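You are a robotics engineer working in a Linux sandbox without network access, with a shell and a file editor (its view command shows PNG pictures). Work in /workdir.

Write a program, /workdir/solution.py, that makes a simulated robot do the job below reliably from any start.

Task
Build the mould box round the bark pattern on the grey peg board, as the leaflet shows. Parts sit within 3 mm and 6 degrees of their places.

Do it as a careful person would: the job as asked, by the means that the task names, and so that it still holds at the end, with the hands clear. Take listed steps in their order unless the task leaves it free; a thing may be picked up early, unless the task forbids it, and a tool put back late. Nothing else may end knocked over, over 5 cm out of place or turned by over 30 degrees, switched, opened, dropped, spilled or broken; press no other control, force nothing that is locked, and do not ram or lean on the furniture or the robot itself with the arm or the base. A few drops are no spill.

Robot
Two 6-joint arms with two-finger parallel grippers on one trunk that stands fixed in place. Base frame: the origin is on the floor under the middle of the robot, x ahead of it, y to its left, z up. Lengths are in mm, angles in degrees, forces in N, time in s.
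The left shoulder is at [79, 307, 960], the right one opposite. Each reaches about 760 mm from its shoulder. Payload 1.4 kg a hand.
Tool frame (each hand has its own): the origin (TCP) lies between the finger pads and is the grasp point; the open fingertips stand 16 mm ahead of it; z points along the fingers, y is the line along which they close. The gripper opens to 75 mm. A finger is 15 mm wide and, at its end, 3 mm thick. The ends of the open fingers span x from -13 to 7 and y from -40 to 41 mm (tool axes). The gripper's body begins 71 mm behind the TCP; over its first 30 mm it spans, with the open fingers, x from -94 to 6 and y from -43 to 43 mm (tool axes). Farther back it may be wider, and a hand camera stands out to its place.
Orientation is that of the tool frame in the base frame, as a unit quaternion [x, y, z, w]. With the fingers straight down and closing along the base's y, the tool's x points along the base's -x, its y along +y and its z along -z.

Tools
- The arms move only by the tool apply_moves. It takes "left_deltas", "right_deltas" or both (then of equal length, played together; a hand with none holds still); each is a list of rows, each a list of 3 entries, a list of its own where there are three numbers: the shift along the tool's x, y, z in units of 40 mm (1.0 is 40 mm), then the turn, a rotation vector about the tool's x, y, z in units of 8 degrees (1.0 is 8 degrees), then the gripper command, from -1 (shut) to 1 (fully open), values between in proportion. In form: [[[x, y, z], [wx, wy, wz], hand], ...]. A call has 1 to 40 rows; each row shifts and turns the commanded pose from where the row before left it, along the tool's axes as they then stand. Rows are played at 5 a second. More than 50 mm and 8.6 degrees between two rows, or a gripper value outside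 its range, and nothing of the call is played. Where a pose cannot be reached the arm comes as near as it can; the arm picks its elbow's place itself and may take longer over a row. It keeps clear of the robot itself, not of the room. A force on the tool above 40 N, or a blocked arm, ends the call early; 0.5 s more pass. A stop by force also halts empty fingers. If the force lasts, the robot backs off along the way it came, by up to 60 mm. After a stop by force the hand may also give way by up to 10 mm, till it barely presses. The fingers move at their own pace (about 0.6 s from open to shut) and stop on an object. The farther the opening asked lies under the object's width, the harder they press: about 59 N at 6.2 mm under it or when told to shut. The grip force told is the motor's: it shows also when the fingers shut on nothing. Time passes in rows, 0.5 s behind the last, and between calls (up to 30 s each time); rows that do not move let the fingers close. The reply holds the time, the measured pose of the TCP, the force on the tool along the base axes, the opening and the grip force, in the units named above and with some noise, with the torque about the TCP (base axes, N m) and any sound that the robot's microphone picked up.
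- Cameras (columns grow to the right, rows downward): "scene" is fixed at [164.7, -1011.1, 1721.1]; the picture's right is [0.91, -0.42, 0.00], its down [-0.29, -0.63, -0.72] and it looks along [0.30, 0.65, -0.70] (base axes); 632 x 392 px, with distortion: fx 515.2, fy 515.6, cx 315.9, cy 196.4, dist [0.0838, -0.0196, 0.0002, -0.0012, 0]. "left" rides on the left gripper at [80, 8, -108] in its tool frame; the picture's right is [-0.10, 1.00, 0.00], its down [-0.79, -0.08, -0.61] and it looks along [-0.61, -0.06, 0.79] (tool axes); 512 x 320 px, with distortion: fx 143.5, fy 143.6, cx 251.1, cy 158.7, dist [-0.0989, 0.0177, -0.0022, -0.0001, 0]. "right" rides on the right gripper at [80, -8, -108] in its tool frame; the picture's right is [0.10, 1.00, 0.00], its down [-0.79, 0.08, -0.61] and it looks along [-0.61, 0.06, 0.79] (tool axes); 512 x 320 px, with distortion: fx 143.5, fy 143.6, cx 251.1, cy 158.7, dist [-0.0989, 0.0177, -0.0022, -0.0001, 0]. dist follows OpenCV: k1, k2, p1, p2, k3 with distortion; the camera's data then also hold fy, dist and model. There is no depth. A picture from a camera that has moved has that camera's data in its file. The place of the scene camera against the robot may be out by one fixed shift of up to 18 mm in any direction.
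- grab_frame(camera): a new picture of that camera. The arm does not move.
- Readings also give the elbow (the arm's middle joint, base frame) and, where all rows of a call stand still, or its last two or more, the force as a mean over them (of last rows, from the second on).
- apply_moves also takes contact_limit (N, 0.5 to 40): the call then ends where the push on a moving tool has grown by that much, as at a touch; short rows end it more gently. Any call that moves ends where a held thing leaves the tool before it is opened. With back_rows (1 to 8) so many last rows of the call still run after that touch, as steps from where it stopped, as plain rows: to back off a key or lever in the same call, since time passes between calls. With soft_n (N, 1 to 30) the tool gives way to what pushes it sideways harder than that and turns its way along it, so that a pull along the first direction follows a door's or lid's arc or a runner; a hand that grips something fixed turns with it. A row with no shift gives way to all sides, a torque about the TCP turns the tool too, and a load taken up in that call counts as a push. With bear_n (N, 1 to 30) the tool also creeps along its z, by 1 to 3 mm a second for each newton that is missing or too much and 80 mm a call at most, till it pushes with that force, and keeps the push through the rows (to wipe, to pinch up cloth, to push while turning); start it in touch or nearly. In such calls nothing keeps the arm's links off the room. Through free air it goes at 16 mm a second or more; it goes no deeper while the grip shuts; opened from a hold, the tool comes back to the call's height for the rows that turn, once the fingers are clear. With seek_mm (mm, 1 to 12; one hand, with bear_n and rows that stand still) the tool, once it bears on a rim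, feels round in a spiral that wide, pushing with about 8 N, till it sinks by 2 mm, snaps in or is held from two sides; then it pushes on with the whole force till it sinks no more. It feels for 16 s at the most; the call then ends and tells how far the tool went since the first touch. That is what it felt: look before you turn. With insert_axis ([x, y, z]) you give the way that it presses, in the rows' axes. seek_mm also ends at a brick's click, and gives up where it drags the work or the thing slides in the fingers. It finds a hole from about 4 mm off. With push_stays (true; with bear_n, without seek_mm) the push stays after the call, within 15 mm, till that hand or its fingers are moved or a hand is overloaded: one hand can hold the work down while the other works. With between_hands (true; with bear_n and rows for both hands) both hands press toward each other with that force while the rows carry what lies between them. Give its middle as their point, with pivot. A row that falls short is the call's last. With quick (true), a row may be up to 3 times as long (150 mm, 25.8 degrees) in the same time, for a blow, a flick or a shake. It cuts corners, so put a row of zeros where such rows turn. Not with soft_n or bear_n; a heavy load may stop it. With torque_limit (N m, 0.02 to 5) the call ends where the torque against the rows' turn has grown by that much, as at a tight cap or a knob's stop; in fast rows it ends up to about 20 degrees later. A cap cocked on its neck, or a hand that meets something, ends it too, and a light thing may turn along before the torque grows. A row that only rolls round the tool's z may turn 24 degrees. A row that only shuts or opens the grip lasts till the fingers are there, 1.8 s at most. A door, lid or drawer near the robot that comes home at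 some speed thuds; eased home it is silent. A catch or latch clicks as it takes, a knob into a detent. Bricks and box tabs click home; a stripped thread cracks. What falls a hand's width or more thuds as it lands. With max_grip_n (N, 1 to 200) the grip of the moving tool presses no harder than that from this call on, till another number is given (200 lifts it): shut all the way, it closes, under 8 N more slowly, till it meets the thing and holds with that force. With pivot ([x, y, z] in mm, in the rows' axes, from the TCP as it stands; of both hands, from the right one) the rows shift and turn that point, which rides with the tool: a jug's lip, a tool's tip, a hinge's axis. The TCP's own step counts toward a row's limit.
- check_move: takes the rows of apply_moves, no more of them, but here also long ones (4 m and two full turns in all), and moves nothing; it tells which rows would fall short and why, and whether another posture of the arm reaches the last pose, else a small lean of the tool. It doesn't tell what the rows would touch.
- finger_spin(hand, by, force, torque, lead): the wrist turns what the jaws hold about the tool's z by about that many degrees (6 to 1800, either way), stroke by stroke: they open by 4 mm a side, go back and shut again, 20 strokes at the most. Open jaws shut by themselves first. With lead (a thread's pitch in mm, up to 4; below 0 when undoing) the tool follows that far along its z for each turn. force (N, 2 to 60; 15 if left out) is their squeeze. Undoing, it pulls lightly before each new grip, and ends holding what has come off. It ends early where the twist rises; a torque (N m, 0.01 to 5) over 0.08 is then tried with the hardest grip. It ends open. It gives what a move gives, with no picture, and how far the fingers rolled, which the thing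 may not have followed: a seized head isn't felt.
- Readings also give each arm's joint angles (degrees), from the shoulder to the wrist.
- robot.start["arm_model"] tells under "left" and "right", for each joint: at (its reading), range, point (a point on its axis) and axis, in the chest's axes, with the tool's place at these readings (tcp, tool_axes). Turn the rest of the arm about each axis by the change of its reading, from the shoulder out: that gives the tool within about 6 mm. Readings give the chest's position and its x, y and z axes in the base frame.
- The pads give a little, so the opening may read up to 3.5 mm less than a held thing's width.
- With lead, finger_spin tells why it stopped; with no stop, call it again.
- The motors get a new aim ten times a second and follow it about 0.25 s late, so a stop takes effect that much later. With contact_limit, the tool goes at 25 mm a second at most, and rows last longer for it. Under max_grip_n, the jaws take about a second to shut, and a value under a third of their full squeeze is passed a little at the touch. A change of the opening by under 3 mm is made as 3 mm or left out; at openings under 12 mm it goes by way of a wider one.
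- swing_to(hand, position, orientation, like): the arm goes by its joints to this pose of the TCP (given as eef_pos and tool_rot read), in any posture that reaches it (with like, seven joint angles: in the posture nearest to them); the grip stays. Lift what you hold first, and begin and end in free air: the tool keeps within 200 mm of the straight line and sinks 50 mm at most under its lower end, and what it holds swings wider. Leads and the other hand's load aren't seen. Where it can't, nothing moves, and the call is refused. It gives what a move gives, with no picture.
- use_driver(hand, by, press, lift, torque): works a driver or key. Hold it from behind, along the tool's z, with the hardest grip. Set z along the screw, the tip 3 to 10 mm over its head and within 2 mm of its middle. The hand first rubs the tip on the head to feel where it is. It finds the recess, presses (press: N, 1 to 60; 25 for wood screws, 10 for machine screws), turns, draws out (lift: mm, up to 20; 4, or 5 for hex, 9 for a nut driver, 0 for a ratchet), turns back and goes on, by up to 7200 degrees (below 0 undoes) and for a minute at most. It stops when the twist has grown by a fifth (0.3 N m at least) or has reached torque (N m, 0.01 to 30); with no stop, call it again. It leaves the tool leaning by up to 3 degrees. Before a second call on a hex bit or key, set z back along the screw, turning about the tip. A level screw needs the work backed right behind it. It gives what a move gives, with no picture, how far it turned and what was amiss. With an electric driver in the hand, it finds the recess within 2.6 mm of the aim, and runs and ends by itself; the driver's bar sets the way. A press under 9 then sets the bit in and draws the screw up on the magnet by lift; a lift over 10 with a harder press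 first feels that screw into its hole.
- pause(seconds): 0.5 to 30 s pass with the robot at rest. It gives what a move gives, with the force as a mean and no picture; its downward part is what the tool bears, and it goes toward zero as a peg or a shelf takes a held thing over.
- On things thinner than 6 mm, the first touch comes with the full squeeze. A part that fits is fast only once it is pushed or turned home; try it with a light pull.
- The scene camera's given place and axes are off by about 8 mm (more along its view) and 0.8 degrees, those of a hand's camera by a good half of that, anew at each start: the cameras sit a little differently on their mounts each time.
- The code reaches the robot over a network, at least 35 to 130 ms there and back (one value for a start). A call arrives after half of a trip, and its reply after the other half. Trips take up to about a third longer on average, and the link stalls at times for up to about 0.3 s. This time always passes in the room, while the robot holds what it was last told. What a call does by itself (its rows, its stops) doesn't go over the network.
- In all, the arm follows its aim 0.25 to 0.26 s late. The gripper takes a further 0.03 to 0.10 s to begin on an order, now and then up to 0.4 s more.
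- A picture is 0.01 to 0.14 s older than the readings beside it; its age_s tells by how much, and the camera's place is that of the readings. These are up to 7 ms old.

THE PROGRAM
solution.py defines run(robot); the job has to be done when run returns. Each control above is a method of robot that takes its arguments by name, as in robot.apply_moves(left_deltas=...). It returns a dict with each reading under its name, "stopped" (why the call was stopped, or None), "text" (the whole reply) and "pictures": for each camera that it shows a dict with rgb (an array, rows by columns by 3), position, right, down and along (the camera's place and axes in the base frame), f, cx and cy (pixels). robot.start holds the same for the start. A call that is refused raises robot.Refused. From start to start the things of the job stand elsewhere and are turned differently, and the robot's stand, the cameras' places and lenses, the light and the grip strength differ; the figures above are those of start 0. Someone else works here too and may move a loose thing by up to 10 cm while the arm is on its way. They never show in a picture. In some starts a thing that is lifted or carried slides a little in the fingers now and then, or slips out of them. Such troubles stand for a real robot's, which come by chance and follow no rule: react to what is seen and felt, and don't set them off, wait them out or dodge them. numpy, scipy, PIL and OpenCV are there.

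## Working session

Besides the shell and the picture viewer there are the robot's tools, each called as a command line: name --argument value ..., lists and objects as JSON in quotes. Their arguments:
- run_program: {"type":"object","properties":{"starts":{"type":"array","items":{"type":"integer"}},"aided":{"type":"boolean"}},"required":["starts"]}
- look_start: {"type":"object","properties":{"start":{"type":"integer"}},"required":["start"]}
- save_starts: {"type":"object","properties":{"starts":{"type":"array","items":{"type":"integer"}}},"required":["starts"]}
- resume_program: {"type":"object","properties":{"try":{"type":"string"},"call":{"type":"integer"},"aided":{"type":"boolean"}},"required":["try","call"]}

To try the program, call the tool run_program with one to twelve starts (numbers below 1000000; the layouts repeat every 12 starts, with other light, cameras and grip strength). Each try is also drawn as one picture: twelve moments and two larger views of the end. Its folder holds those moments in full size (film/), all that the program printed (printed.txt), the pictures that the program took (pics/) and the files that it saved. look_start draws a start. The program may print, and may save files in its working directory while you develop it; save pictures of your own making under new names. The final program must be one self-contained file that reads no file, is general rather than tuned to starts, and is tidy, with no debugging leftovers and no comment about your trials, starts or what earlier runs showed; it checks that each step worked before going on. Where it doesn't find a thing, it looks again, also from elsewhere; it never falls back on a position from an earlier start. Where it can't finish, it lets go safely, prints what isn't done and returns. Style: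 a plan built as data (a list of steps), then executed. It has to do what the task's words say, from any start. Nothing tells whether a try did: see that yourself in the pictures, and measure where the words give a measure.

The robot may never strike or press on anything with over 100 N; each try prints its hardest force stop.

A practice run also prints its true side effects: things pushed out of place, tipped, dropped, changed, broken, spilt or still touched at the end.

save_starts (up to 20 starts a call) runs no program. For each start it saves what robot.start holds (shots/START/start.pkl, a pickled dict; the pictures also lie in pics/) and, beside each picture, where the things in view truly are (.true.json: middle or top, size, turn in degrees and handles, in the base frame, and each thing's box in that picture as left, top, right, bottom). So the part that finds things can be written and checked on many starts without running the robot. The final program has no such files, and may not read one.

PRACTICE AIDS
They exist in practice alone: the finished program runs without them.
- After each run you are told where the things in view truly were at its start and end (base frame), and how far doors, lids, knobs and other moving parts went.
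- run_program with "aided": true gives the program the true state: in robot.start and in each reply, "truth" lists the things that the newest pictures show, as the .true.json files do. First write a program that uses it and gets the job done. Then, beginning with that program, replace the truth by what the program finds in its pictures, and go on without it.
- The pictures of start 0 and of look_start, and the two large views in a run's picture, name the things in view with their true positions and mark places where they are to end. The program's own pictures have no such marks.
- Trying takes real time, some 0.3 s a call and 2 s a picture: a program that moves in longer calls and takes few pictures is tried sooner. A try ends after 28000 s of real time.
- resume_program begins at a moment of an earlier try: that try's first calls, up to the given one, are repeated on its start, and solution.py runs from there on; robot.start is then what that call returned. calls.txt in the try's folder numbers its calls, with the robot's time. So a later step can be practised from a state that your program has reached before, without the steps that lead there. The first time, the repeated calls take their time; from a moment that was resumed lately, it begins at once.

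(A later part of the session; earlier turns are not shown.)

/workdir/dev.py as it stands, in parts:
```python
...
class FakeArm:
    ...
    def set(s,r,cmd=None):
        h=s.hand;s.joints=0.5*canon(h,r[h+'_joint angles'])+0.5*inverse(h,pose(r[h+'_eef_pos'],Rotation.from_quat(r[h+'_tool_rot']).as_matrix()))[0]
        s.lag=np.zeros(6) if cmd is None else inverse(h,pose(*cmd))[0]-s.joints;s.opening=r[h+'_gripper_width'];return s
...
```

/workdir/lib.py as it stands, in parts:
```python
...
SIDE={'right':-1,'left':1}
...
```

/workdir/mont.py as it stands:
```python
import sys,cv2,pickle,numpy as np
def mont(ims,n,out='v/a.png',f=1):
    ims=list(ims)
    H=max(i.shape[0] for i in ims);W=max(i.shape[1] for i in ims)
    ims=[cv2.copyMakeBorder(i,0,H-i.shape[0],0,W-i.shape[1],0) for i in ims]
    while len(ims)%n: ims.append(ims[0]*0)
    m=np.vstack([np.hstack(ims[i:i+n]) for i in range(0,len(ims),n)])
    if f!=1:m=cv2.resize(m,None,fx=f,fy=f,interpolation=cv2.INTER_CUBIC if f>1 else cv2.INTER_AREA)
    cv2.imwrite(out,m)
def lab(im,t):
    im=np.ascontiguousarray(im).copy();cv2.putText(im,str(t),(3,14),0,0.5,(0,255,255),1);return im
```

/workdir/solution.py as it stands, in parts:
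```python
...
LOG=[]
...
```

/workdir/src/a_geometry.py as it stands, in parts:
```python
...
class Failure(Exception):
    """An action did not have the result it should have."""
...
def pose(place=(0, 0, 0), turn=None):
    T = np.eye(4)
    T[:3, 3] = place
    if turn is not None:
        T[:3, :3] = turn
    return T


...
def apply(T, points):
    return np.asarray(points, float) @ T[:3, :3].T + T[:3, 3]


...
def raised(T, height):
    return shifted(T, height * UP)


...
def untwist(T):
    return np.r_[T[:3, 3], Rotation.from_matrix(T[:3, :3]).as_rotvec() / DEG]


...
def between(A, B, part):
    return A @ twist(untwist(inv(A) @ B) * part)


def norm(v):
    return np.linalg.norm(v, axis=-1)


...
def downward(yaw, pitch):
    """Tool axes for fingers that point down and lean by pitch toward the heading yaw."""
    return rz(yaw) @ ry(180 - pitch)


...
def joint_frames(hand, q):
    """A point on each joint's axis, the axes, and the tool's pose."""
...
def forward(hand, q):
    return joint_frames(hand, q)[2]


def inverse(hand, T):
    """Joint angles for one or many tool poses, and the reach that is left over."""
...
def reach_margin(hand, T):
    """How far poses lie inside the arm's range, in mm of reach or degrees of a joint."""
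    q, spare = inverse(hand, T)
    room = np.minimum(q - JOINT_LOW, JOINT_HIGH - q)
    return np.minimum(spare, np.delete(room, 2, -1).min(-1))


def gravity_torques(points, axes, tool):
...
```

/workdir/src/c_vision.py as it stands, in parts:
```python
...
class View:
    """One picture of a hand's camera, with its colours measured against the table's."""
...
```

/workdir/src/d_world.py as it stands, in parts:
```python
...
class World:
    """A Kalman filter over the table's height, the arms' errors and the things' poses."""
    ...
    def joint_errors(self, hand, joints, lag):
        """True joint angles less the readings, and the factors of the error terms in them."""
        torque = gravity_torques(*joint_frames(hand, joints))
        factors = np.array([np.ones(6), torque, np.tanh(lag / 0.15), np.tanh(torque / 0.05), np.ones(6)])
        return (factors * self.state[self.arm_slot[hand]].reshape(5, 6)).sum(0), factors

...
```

View /workdir/v/a.png

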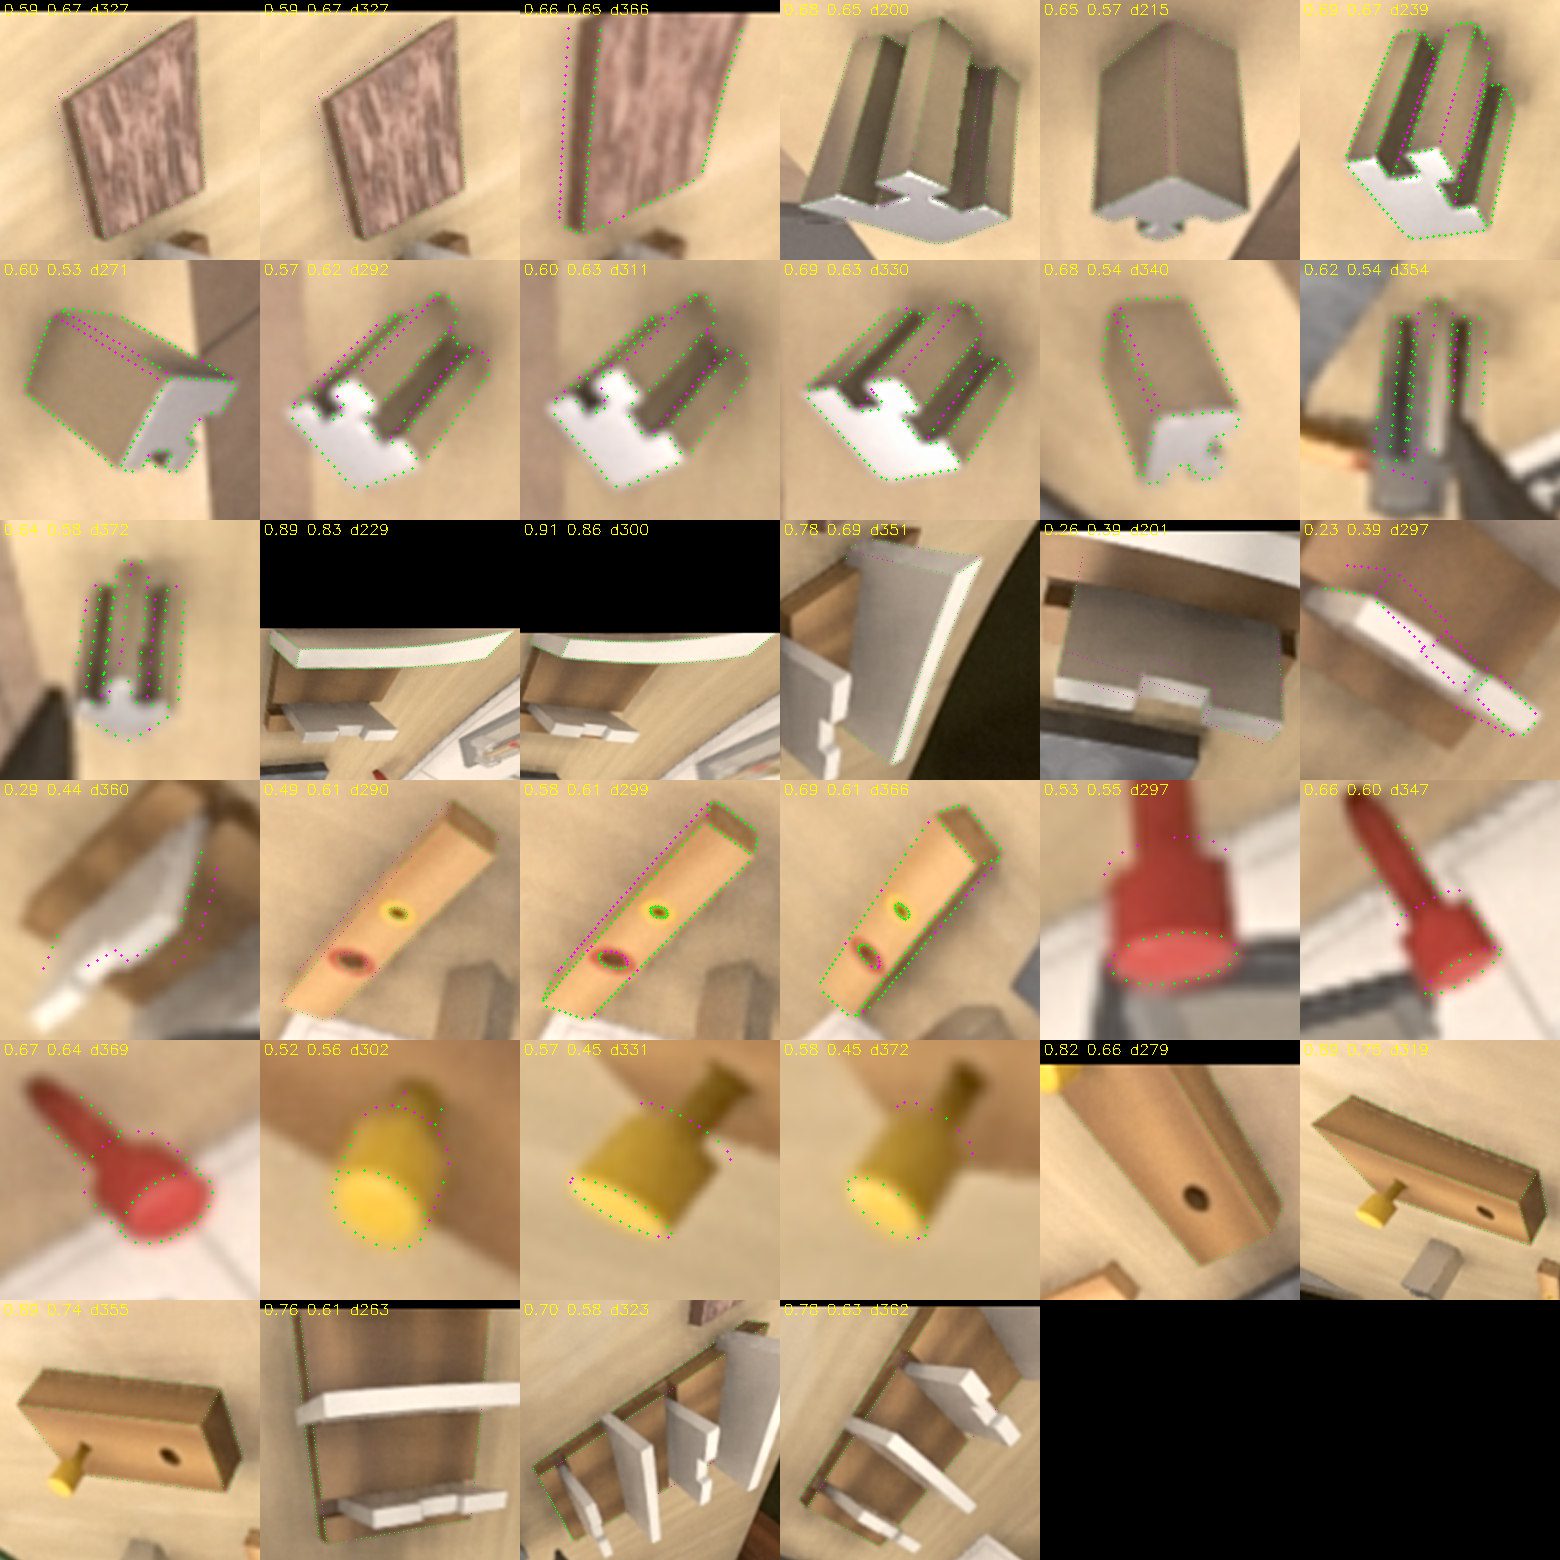

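```bash
cd /workdir && cat > t2.py <<'E'
from dev import *
L=pickle.load(open('runs/006_start10/log.pkl','rb'))
def z(i,x0,y0,x1,y1,k):
    im=L[i]['pic']['rgb'][y0:y1,x0:x1,::-1].astype(float);im=(255*np.clip(im/np.percentile(im,99),0,1)**0.7).astype(np.uint8)
    return lab(cv2.resize(im,None,fx=k,fy=k,interpolation=cv2.INTER_CUBIC),i)
mont([z(15,100,0,500,110,4),z(14,130,0,530,110,4),z(5,312,0,512,110,4)[:,:800],z(18,0,0,400,160,4)],1)
E
python3 t2.py
```

```text
(no output)
```

View /workdir/v/a.png

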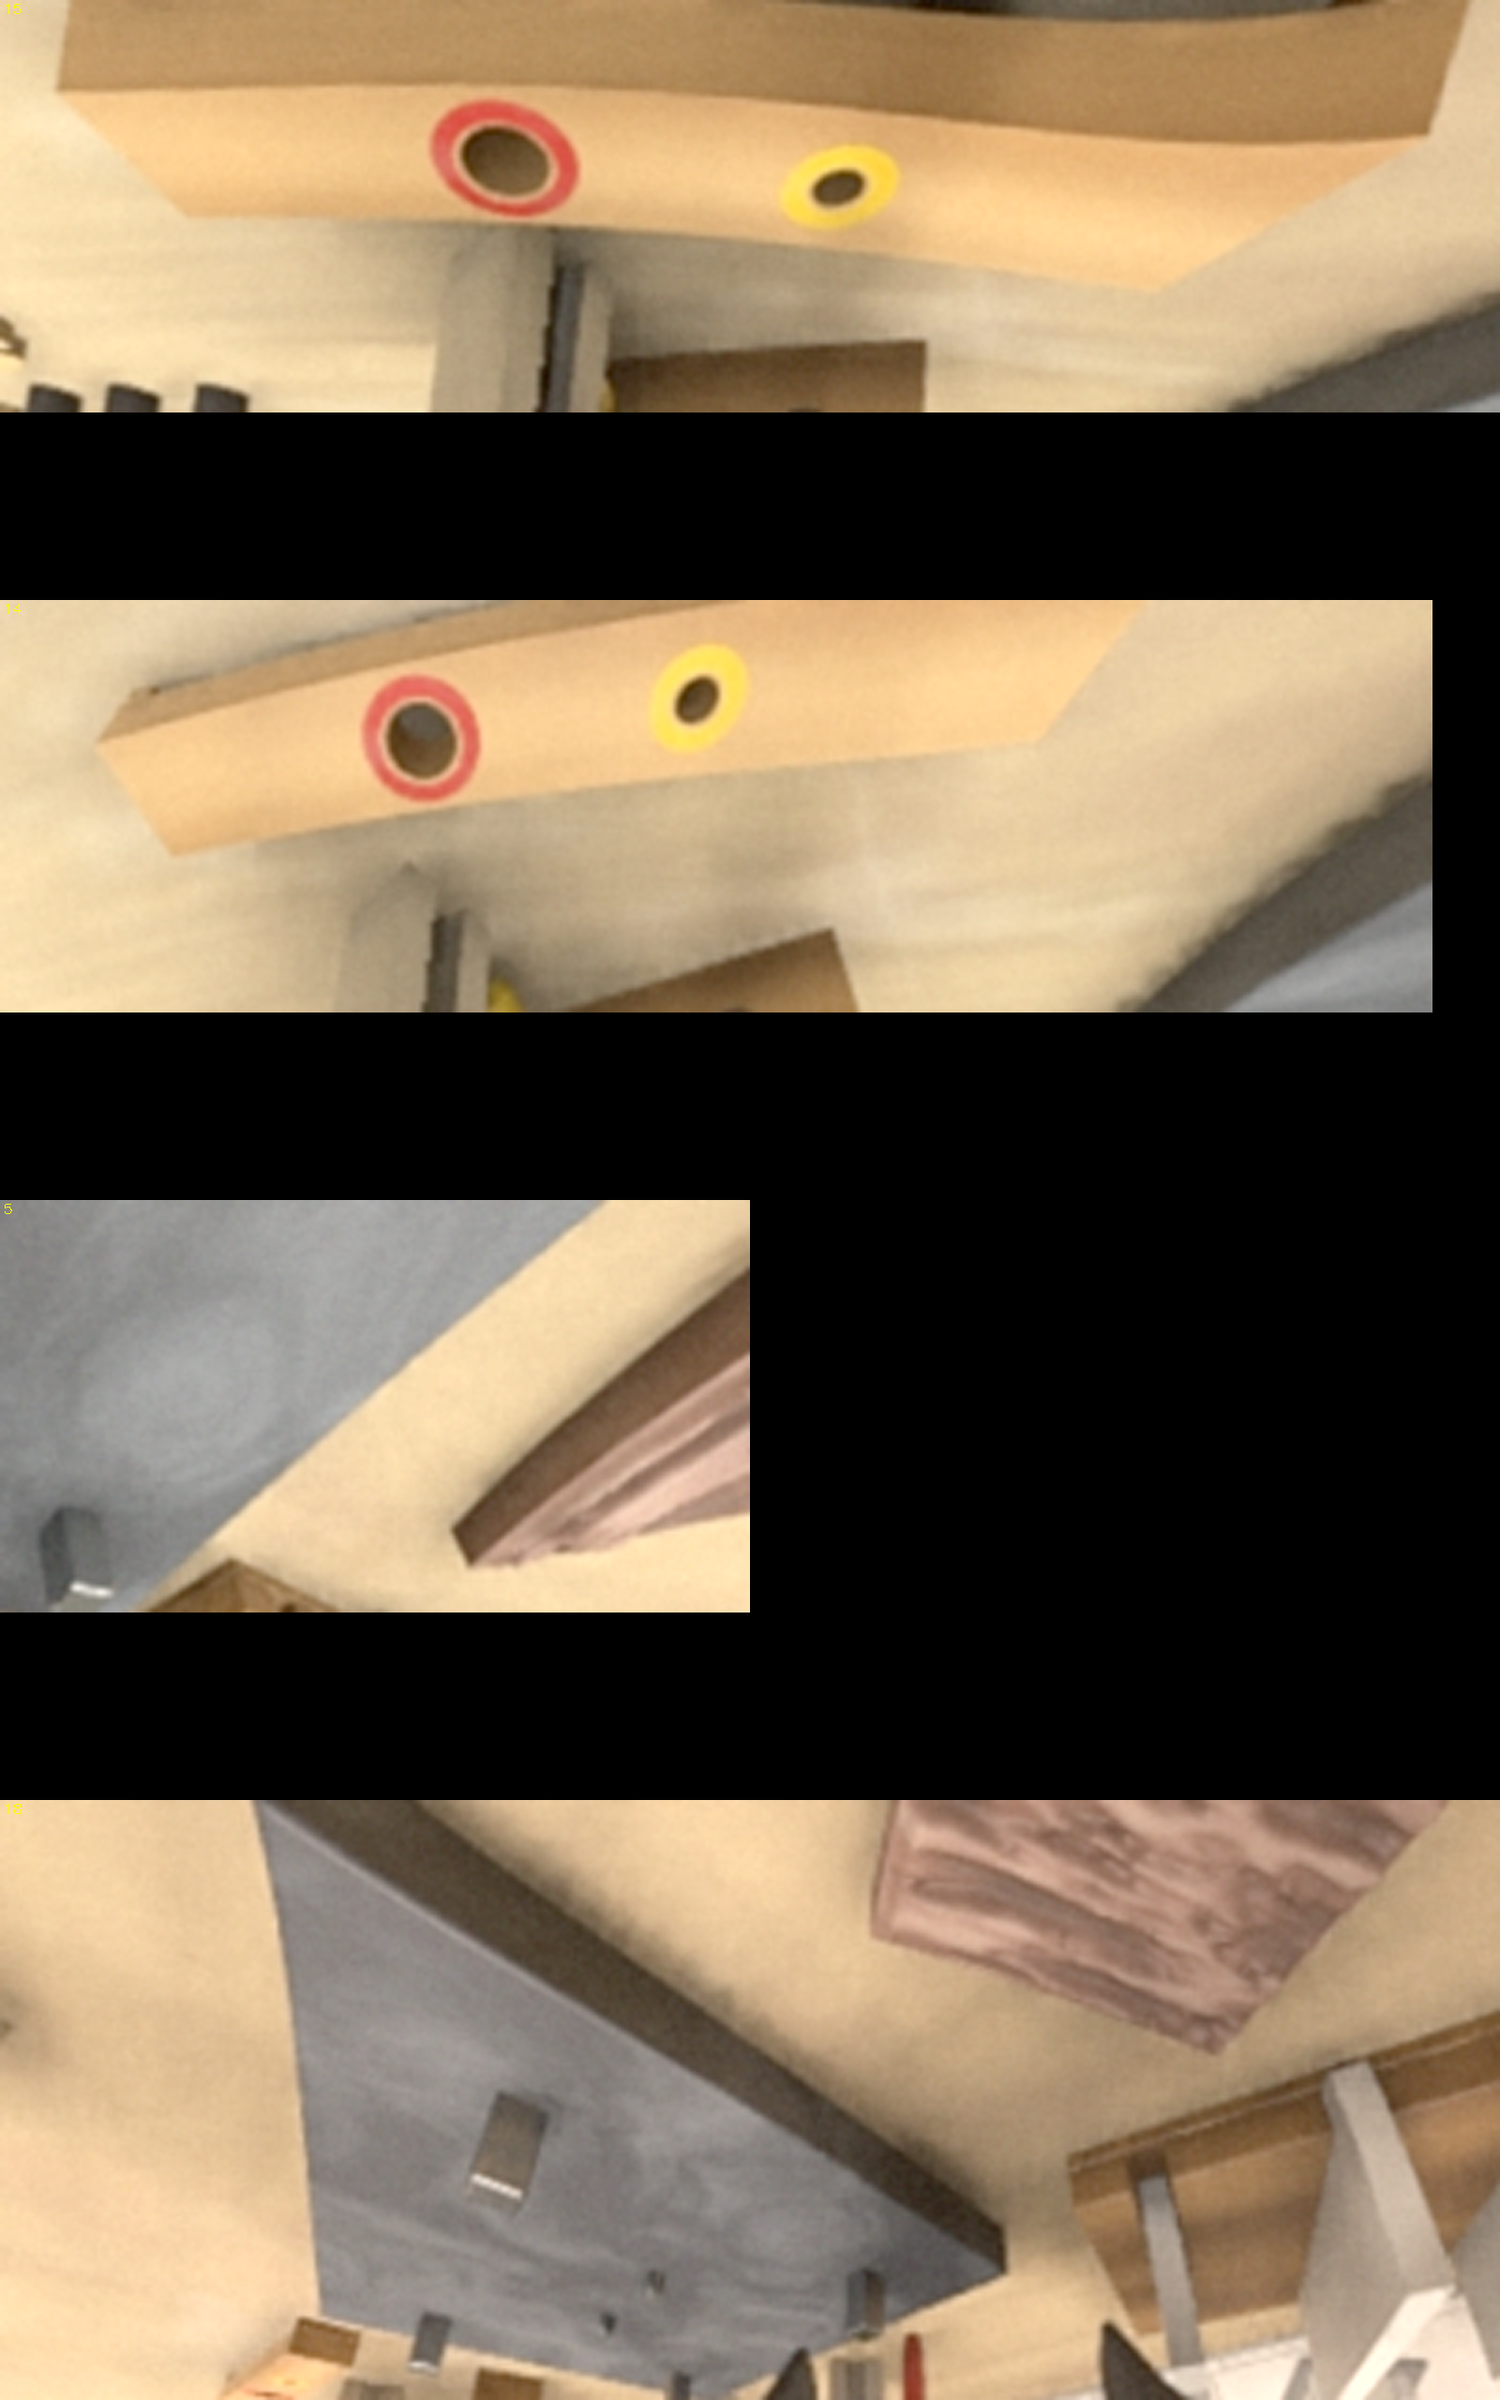

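```bash
cd /workdir && cat > t2.py <<'E'
from dev import *
for s in (3,7,19):
  L=pickle.load(open(f'runs/007_start{s}/log.pkl','rb'))
  for h in SIDE:
    E=[e for e in L if e['h']==h]
    Q=[];G=[];Tq=[]
    for e in E:
        a=FakeArm(h).set(e['read'],e['cmd']);Q.append(a.joints);G.append(a.lag);Tq.append(gravity_torques(*joint_frames(h,a.joints)))
    Q,G,Tq=map(np.array,(Q,G,Tq));D=np.diff(Q,axis=0);G=G[1:];Tq=Tq[1:]
    out=[]
    for j in range(6):
        k=(abs(D[:,j])>0.3)&(np.sign(D[:,j])==np.sign(G[:,j]-np.median(G[:,j])*0))
        sg=np.sign(D[k,j]);t=Tq[k,j]
        A=np.c_[np.ones(k.sum()),sg];c=np.linalg.lstsq(A,G[k,j],rcond=None)[0];r1=np.median(abs(A@c-G[k,j]))*1.48
        tt=t-t.mean();A=np.c_[np.ones(k.sum()),sg,tt,sg*(abs(t)-abs(t).mean())];c2=np.linalg.lstsq(A,G[k,j],rcond=1e-3)[0];r2=np.median(abs(A@c2-G[k,j]))*1.48
        out.append(f'J{j+1} b{c[0]:.2f} w{c[1]:.2f} r{r1:.2f} | {c2[2]:.2f} {c2[3]:.2f} r{r2:.2f} t{t.mean():.1f}')
    print(s,h);print('   '+'\n   '.join(out))
L=pickle.load(open('runs/008_start2/log.pkl','rb'));print([e['read'][e['h']+'_gripper_width'] for e in L[:12]]);print(L[0]['read'].keys())
E
python3 t2.py; cat runs/008_start2/printed.txt | cut -c1-330 | head -40; head -20 runs/008_start2/calls.txt | cut -c1-200
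```

```text
3 right
   J1 b-0.09 w0.32 r0.13 | 0.00 0.00 r0.13 t0.0
   J2 b-0.20 w0.78 r0.29 | -0.07 0.06 r0.26 t10.0
   J3 b0.17 w0.69 r0.52 | -0.35 -0.04 r0.49 t5.8
   J4 b-0.09 w0.44 r0.35 | 0.42 -0.02 r0.31 t0.3
   J5 b-0.20 w0.50 r0.14 | -0.70 -0.19 r0.15 t-0.0
   J6 b-0.19 w0.41 r0.20 | 2.29 0.35 r0.20 t0.0
3 left
   J1 b-0.09 w0.28 r0.09 | 0.00 0.00 r0.09 t0.0
   J2 b0.12 w0.98 r0.26 | 0.15 0.16 r0.24 t11.8
   J3 b-0.35 w0.73 r0.47 | -0.20 -0.28 r0.42 t6.2
   J4 b0.26 w0.56 r0.36 | 0.22 -0.04 r0.30 t0.6
   J5 b-0.07 w0.43 r0.23 | 0.25 0.53 r0.24 t-0.0
   J6 b-0.05 w0.40 r0.14 | -5.44 -2.99 r0.14 t0.0
7 right
   J1 b-0.08 w0.26 r0.11 | 0.00 0.00 r0.11 t0.0
   J2 b-0.06 w0.82 r0.21 | 0.00 0.05 r0.21 t10.7
   J3 b0.09 w0.64 r0.25 | -0.09 0.25 r0.23 t5.9
   J4 b-0.18 w0.56 r0.30 | -0.29 0.37 r0.24 t0.4
   J5 b-0.08 w0.51 r0.15 | -0.31 -0.41 r0.19 t-0.1
   J6 b-0.08 w0.44 r0.21 | 7.88 -1.30 r0.15 t0.0
7 left
   J1 b0.06 w0.26 r0.09 | 0.00 0.00 r0.09 t0.0
   J2 b-0.16 w0.74 r0.31 | 0.12 0.07 r0.34 t11.2
   J3 b0.07 w0.61 r0.52 | 0.29 0.25 r0.44 t5.8
   J4 b-0.10 w0.42 r0.36 | -0.32 0.22 r0.28 t0.4
   J5 b0.04 w0.43 r0.13 | -0.33 -0.50 r0.10 t-0.0
   J6 b-0.07 w0.39 r0.14 | 1.57 6.08 r0.13 t0.0
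19 right
   J1 b-0.10 w0.27 r0.15 | 0.00 0.00 r0.15 t0.0
   J2 b-0.09 w0.77 r0.24 | 0.01 0.07 r0.28 t10.7
   J3 b-0.03 w0.71 r0.36 | -0.56 0.47 r0.36 t5.9
   J4 b-0.06 w0.58 r0.40 | -0.15 0.24 r0.25 t0.4
   J5 b-0.10 w0.49 r0.15 | -0.37 -0.53 r0.13 t-0.1
   J6 b-0.05 w0.43 r0.19 | 0.51 9.64 r0.18 t0.0
19 left
   J1 b-0.04 w0.26 r0.11 | 0.00 0.00 r0.11 t0.0
   J2 b-0.14 w0.78 r0.32 | 0.01 0.05 r0.37 t11.2
   J3 b-0.01 w0.80 r0.48 | -0.02 0.07 r0.50 t5.8
   J4 b-0.08 w0.65 r0.35 | -0.06 0.47 r0.29 t0.4
   J5 b-0.01 w0.41 r0.18 | -0.36 0.15 r0.15 t-0.0
   J6 b-0.00 w0.40 r0.21 | -4.80 7.13 r0.21 t0.0
[75.0, 53.0, 29.9, 9.9, 0.0, 74.6, 75.0, 53.0, 29.9, 9.9, 0.0, 75.0]
dict_keys(['stopped', 'clock', 'left_eef_pos', 'left_tool_rot', 'left_force', 'left_mean force', 'left_torque', 'left_gripper_width', 'left_grip_force', 'left_joint angles', 'left_elbow', 'right_eef_pos', 'right_tool_rot', 'right_force', 'right_mean force', 'right_torque', 'right_gripper_width', 'right_grip_force', 'right_joint angles', 'right_elbow', "right joints allow a turn about the tool's z of", 'chest position', 'chest axes'])
cmd [ 400. -330.  900.] err [-0.8  0.9 -1.3] rot [-0.28  0.48  0.55] dq [ 0.34  0.3  -0.15  0.31  0.24 -0.34]  [7.3, -1.5, 0.6] 51.7
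swing same [ 399.2 -329.5  898.7] [ -4.5  18.  101.5  51.1  -0.5  -5. ] [0.4, 1.1, -0.6] [0.0, 0.0, 0.03] None 52.5 []
swing [ 437.9 -418.2  901.7] [-16.6  29.1  84.8  56.4  -2.4 -16.3] [-9.8, 2.9, -2.3] [-0.09, -0.05, -0.05] None 53.5 []
cmd [ 440. -420.  790.] err [ 3.1 -1.6  7.3] rot [-0.67 -0.55 -0.17] dq [ 0.12 -0.76 -0.5   0.53  0.6   0.18]  [-0.4, 0.9, 1.7] 54.7
cmd [ 440. -420.  780.] err [ 2.1 -1.2  5.7] rot [-0.67 -0.44 -0.17] dq [ 0.12 -0.73 -0.2   0.31  0.6   0.08]  [1.4, 0.3, 1.2] 56.1
touch [ 442.  -421.9  784.2] [-16.8  39.3  97.   33.5  -2.3 -16.5] [0.7, 0.5, 0.5] [0.0, -0.04, 0.0] stopped in row 2 (right hand): the force on the tool changed by as much as was asked; the commanded pose now lies on the row's line, as far along as the tool got 57.2 []
still [ 442.  -421.9  784.2] [-16.8  39.3  97.   33.5  -2.3 -16.5] [-0.5, -0.2, -0.1] [0.0, -0.03, -0.05] None 58.4 []
down3 [ 442.5 -421.7  784.2] [-16.8  39.3  97.   33.4  -2.3 -16.5] [1.6, -0.2, 0.1] [-0.01, 0.07, 0.03] None 59.8 []
down3 [ 443.8 -422.2  784.1] [-16.8  39.3  97.   33.   -2.3 -16.5] [0.1, 0.4, 1.7] [-0.02, 0.05, 0.02] None 61.2 []
down3 [ 444.5 -422.5  782.2] [-16.8  39.5  97.2  32.4  -2.3 -16.6] [0.3, 0.3, 2.3] [-0.03, 0.04, -0.01] None 62.6 []
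up4 [ 444.4 -422.3  782.2] [-16.8  39.5  97.2  32.5  -2.3 -16.5] [0.6, 0.8, 0.2] [-0.05, -0.01, -0.02] None 64.0 []
up4 [ 442.1 -421.9  782.2] [-16.8  39.5  97.2  33.   -2.3 -16.5] [-0.6, 0.0, -1.2] [-0.01, -0.01, -0.01] None 65.4 []
up4 [ 439.3 -421.   782.3] [-16.8  39.5  97.2  33.8  -2.3 -16.5] [0.8, 0.3, -1.4] [-0.04, -0.01, 0.03] None 66.8 []
up4 [ 437.7 -420.3  784. ] [-16.8  39.3  97.   34.5  -2.3 -16.5] [-1.4, 0.4, -2.2] [0.0, -0.03, -0.01] None 68.2 []
up4 [ 438.3 -420.5  788.4] [-16.8  38.8  96.7  35.2  -2.3 -16.5] [-0.7, 1.1, -2.4] [-0.03, -0.05, -0.01] None 69.6 []
up15 [ 438.3 -420.3  804.1] [-16.8  37.1  95.6  38.   -2.3 -16.5] [0.1, 0.7, -2.6] [-0.05, -0.03, -0.03] None 71.0 []
touch [ 446.8 -422.9  766.5] [-16.8  41.8  97.3  30.   -2.3 -16.6] [0.8, -0.8, 1.9] [0.03, 0.04, 0.0] None 76.6 []
still [ 446.7 -422.9  766.5] [-16.8  41.8  97.3  30.   -2.3 -16.6] [0.8, 0.9, 1.4] [-0.01, 0.09, 0.01] None 77.8 []
down3 [ 446.7 -423.4  763.7] [-16.9  42.2  97.3  29.6  -2.3 -16.6] [0.0, 0.2, 2.2] [0.01, 0.05, 0.03] None 79.2 []
down3 [ 447.  -423.3  760.7] [-16.8  42.7  97.3  29.2  -2.3 -16.6] [0.0, 0.8, 1.9] [-0.01, 0.03, -0.01] None 80.7 []
down3 [ 446.8 -423.2  757.6] [-16.8  43.   97.6  28.6  -2.3 -16.6] [1.3, 0.0, 1.7] [0.03, 0.03, -0.01] None 82.1 []
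up4 [ 446.8 -422.9  757.5] [-16.8  43.   97.6  28.6  -2.3 -16.6] [0.4, 0.7, 0.1] [0.04, -0.03, 0.01] None 83.5 []
up4 [ 445.3 -422.8  757.4] [-16.8  43.   97.6  28.9  -2.3 -16.6] [2.3, -0.4, -1.7] [-0.02, -0.07, -0.02] None 84.9 []
up4 [ 442.1 -421.4  757.7] [-16.8  43.   97.6  29.7  -2.3 -16.6] [2.2, -1.0, -2.3] [0.0, -0.05, 0.01] None 86.3 []
up4 [ 441.3 -421.1  760.6] [-16.8  42.6  97.6  30.3  -2.3 -16.5] [1.8, 0.0, -1.7] [0.0, -0.02, 0.03] None 87.7 []
up4 [ 441.2 -421.3  765.1] [-16.8  41.9  97.6  30.9  -2.3 -16.5] [1.3, -0.1, -1.8] [0.01, -0.06, 0.01] None 89.1 []
up15 [ 439.4 -420.6  778.3] [-16.8  40.2  97.   33.6  -2.3 -16.5] [0.6, 0.6, -1.8] [-0.01, -0.08, 0.0] None 90.5 []
bear [ 447.1 -422.5  753.3] [-16.7  44.5  95.8  30.1  -2.2 -16.5] [-8.1, 2.2, 7.8] [-0.02, -0.14, 0.08] None 95.1 []
still [ 447.1 -422.5  753.4] [-16.7  44.5  95.8  30.1  -2.2 -16.5] [-7.4, 1.2, 8.9] [0.01, -0.16, 0.03] None 96.3 []
up60 [ 447.1 -422.1  792.1] [-16.7  40.1  93.6  36.9  -2.2 -16.4] [0.2, -0.1, -2.1] [-0.03, -0.05, 0.01] None 97.9 []
every row is in reach
1 1.2 s apply_moves
2 3.0 s apply_moves
3 4.6 s apply_moves
4 4.7 s grab_frame
5 6.5 s apply_moves
6 6.6 s grab_frame
7 8.4 s apply_moves
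8 8.5 s grab_frame
9 10.3 s apply_moves
10 10.4 s grab_frame
11 12.0 s apply_moves
12 12.1 s grab_frame
13 14.1 s apply_moves
14 14.2 s grab_frame
15 16.4 s apply_moves
16 18.0 s apply_moves
17 18.1 s grab_frame
18 19.9 s apply_moves
19 20.0 s grab_frame
20 21.8 s apply_moves
```

```bash
cd /workdir && cat > src/e_arm.py <<'E'
# ------------------------------------------------------------------------------ arms

PLAY = np.array([0.28, 0.8, 0.6, 0.48, 0.46, 0.4])
FULL_OPENING = 75.0


class Arm:
    """Moves the true tool, making up for the arm's errors and for the friction in its joints."""

    def __init__(self, robot, world, hand):
        self.robot, self.world, self.hand = robot, world, hand
        self.play, self.grip, self.load = np.array([PLAY, PLAY]), 1.0, None
        self.read(robot.start)
        self.command = self.joints

    def read(self, reply):
        hand, mirror = self.hand, -SIDE[self.hand]
        self.angles = a = list(reply[hand + "_joint angles"])
        direct = np.array([mirror * a[0], a[1], a[3], a[4], mirror * (a[5] - 90), mirror * a[6]])
        tool = pose(reply[hand + "_eef_pos"], Rotation.from_quat(reply[hand + "_tool_rot"]).as_matrix())
        self.joints = direct + np.clip((inverse(hand, tool)[0] - direct) / 2, -0.05, 0.05)
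        self.opening, self.stopped = reply[hand + "_gripper_width"], reply.get("stopped")

    @property
    def lag(self):
        return self.command - self.joints

    @property
    def true_joints(self):
        return self.joints + self.world.joint_errors(self.hand, self.joints, self.lag)[0]

    @property
    def tool(self):
        return forward(self.hand, self.true_joints)

    def send(self, commands, rest=0, **options):
        """Plays commanded joint angles as rows, and then some rows that stand still."""
        rows, last, before = [], self.command, forward(self.hand, self.command)
        for command in commands:
            command = np.clip(command, JOINT_LOW - 2, JOINT_HIGH + 2)
            step = untwist(inv(before) @ forward(self.hand, command))
            count = int(max(norm(step[:3]) / 45, norm(step[3:]) / 8)) + 1
            for q in np.linspace(last, command, count + 1)[1:]:
                after = forward(self.hand, q)
                step, before = untwist(inv(before) @ after), after
                rows.append((q, [list(step[:3] / 40), list(step[3:] / 8), self.grip]))
            last = command
        rows += [(last, [[0, 0, 0], [0, 0, 0], self.grip])] * rest
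        for first in range(0, len(rows), 40):
            batch = rows[first:first + 40]
            self.read(self.robot.apply_moves(**{self.hand + "_deltas": [row for _, row in batch]}, **options))
            self.command = self.joints if self.stopped else batch[-1][0]
            if self.stopped:
                raise Failure(f"the {self.hand} arm {self.stopped}")

    def follow(self, path, learn=True, **options):
        """Takes the true joints along a path; a joint that turns back first crosses its play."""
        start, now, lag, commands = self.joints, self.true_joints, self.lag, []
        for goal in path:
            way = np.sign(goal - now) * (abs(goal - now) > 0.05)
            play = np.where(way > 0, self.play[1], self.play[0])
            lag = np.where(way != 0, way * np.maximum(way * lag, 0.9 * play), lag)
            now = np.where(way != 0, goal, now)
            commands.append(now - self.world.joint_errors(self.hand, now, lag)[0] + lag)
        self.send(commands, **options)
        turned = (self.joints - start) * np.sign(self.lag) > 0.08
        for j in np.nonzero(turned & learn)[0]:
            side = int(self.lag[j] > 0)
            self.play[side, j] += 0.6 * (np.clip(abs(self.lag[j]), 0.3 * PLAY[j], 2.2 * PLAY[j]) - self.play[side, j])

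    def line(self, goal, step=20.0, **options):
        """Moves the tool in a straight line."""
        start = self.tool
        change = untwist(inv(start) @ goal)
        count = int(max(norm(change[:3]) / step, norm(change[3:]) / 5)) + 1
        path = np.array([between(start, goal, k / count) for k in range(1, count + 1)])
        if reach_margin(self.hand, path[-1]) < 0:
            raise Failure(f"the {self.hand} arm cannot reach that far")
        self.follow(inverse(self.hand, path)[0], **options)

    def settle(self, goal, point=(0, 0, 0), within=0.5, tries=6):
        """Trims the joints until a point of the tool stands over its place; last with the wrist alone."""
        for attempt in range(tries):
            points, axes, tool = joint_frames(self.hand, self.true_joints)
            place = apply(tool, point)
            miss = np.r_[apply(goal, point) - place, untwist(pose(turn=goal[:3, :3] @ tool[:3, :3].T))[3:]]
            weights = np.array([1, 1, 0.25, 0.7, 0.7, 1.2])
            if norm(miss[:2]) < within and norm((miss * weights)[2:]) < 0.4 + within:
                return
            J = np.c_[np.cross(axes, place - points) * DEG, axes].T * weights[:, None]
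            for used in ([3, 4, 5], [0, 3, 4, 5], [1, 3, 4, 5], [0, 1, 3, 4, 5], list(range(6))):
                change = np.zeros(6)
                change[used] = np.linalg.lstsq(J[:, used], miss * weights, rcond=None)[0]
                if norm(J @ change - miss * weights) < 0.3 + 0.08 * attempt:
                    break
            self.follow([self.true_joints + change], rest=1)

    def swing(self, goal, lowest=lambda tool: np.inf):
        """Moves by the joints, lifted wherever lowest(tool), the room under the hand, is negative."""
        start, end = self.true_joints, inverse(self.hand, goal)[0]
        count = int(max(norm(goal[:3, 3] - self.tool[:3, 3]) / 36, abs(end - start).max() / 7)) + 1
        path = np.linspace(start, end, count + 1)[1:]
        for q in path[:-1]:
            tool = forward(self.hand, q)
            lifted = raised(tool, max(0, -lowest(tool)))
            if reach_margin(self.hand, lifted) > 0:
                q[:] = inverse(self.hand, lifted)[0]
        self.follow(path, learn=False)
        self.anchor()

    def anchor(self):
        """Gives the command anew as an absolute pose, since rows only add to it."""
        T = forward(self.hand, self.command)
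        try:
            self.read(self.robot.swing_to(hand=self.hand, position=list(T[:3, 3]), like=self.angles,
                                          orientation=list(Rotation.from_matrix(T[:3, :3]).as_quat())))
        except self.robot.Refused:
            pass

    def relax(self):
        """Takes the strain out of the joints."""
        self.send([self.joints])

    def open_to(self, opening):
        self.grip = float(np.clip(2 * opening / FULL_OPENING - 1, -1, 1))
        self.send([], rest=3)

    def photograph(self):
        return View(self.robot.grab_frame(camera=self.hand)["pictures"][self.hand], self)
E
cat > build.sh <<'E'
#!/bin/bash
# usage: build.sh [extra files]
cd /workdir; cat src/*.py "$@" > solution.py; python3 -c "import ast;ast.parse(open('solution.py').read())"; wc -l solution.py
E
chmod +x build.sh
mkdir -p x; cat > x/survey.py <<'E'
import pickle
np.set_printoptions(precision=2,suppress=True,linewidth=170)
PARK={'right':pose([250,-400,1030],downward(0,15)),'left':pose([260,340,1030],downward(0,15))}
SURVEY={'right':[(340,-100,970,0,-5),(420,-40,960,70,5),(520,-120,950,-30,10),(590,-290,960,10,20),(380,-280,960,50,0),(330,-480,970,-10,-5),(520,-490,960,-30,15),(430,-230,950,-70,15)],
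'left':[(360,80,970,0,-5),(420,10,960,-80,5),(540,80,950,10,12),(570,240,980,-10,18),(370,260,990,-30,-5),(430,140,960,50,10)]}
def run(robot):
    w=World();arms={h:Arm(robot,w,h) for h in SIDE};LOG=[]
    for h,a in arms.items(): a.line(raised(a.tool,1030-a.tool[2,3]));a.swing(PARK[h])
    for h,a in arms.items():
        for x,y,z,yaw,p in SURVEY[h]:
            T=pose([x,y,z],downward(yaw,p))
            if reach_margin(h,T)<3: print('far',h,x,y,reach_margin(h,T));continue
            a.swing(T);o=robot.grab_frame(camera=h)
            LOG.append(dict(h=h,pic=o['pictures'][h],joints=a.joints,lag=a.lag,opening=a.opening,truth=o.get('truth')))
        if h=='right':
            n=[0];f=a.follow
            def g(*k,**kw):
                n[0]+=1;f(*k,**kw)
            a.follow=g
            for x,y,yaw,p in((480,-200,20,20),(600,-100,40,40),(420,-300,80,0)):
                a.swing(pose([x,y,960],downward(yaw,p)));out=[]
                for z,dx,dy in((920,0,0),(905,2,-1),(900,1,0),(885,1,0)):
                    T=pose([x+dx,y+dy,z],downward(yaw,p));a.line(T,step=8);e=a.tool[:3,3]-T[:3,3];n[0]=0;a.settle(T);e2=a.tool[:3,3]-T[:3,3]
                    out.append('%.1f,%.1f>%d>%.1f,%.1f,%.1f'%(norm(e[:2]),e[2],n[0],norm(e2[:2]),e2[2],norm(untwist(inv(T)@a.tool)[3:])))
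                print(' | '.join(out));a.line(raised(a.tool,70))
        a.swing(PARK[h])
    o=robot.apply_moves(right_deltas=[[[0,0,0],[0,0,0],1]]);print(list(o['pictures']))
    pickle.dump(LOG,open('log.pkl','wb'))
E
./build.sh x/survey.py; python3 - <<'E'
exec(open('/workdir/solution.py').read())
for h in SIDE:
    print([round(float(reach_margin(h,pose(s[:3],downward(*s[3:]))))) for s in SURVEY[h]],reach_margin(h,PARK[h]))
E
```

```text
850 solution.py
[2, -3, -14, -12, 12, 4, -3, 14] 9.579030527205802
[-2, -14, -38, -14, 0, 9] 10.263441892664176
```

```bash
cd /workdir && python3 - <<'E'
s=open('x/survey.py').read()
a=s.index('SURVEY=');b=s.index('def run')
s=s[:a]+'''SURVEY={'right':[(320,-130,950,10,0),(390,-40,950,75,15),(500,-130,940,-15,22),(580,-290,940,10,28),(380,-280,950,50,0),(320,-480,950,-10,0),(500,-490,940,-35,22),(410,-230,940,-70,15)],
'left':[(330,110,950,-10,0),(390,30,950,-85,15),(520,80,940,-10,28),(540,230,950,-10,24),(350,250,960,-30,0),(410,160,950,50,15)]}
'''+s[b:]
s=s.replace("((480,-200,20,20),(600,-100,40,40),(420,-300,80,0))","((480,-200,20,20),(600,-100,35,45),(400,-300,80,0))")
open('x/survey.py','w').write(s)
E
./build.sh x/survey.py; python3 - <<'E'
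exec(open('/workdir/solution.py').read())
for h in SIDE:
    print([round(float(reach_margin(h,pose(s[:3],downward(*s[3:]))))) for s in SURVEY[h]],reach_margin(h,PARK[h]))
for x,y,yaw,p in((480,-200,20,20),(600,-100,35,45),(400,-300,80,0)): print([reach_margin('right',pose([x,y,z],downward(yaw,p))) for z in (885,960)])
E
```

```text
850 solution.py
[15, 21, 25, 34, 15, 14, 29, 18] 9.579030527205802
[13, 18, 35, 31, 13, 17] 10.263441892664176
[np.float64(44.6249165643799), np.float64(28.441414301070196)]
[np.float64(68.92907876624358), np.float64(48.683613014425305)]
[np.float64(28.784535388667337), np.float64(12.446428323618818)]
```

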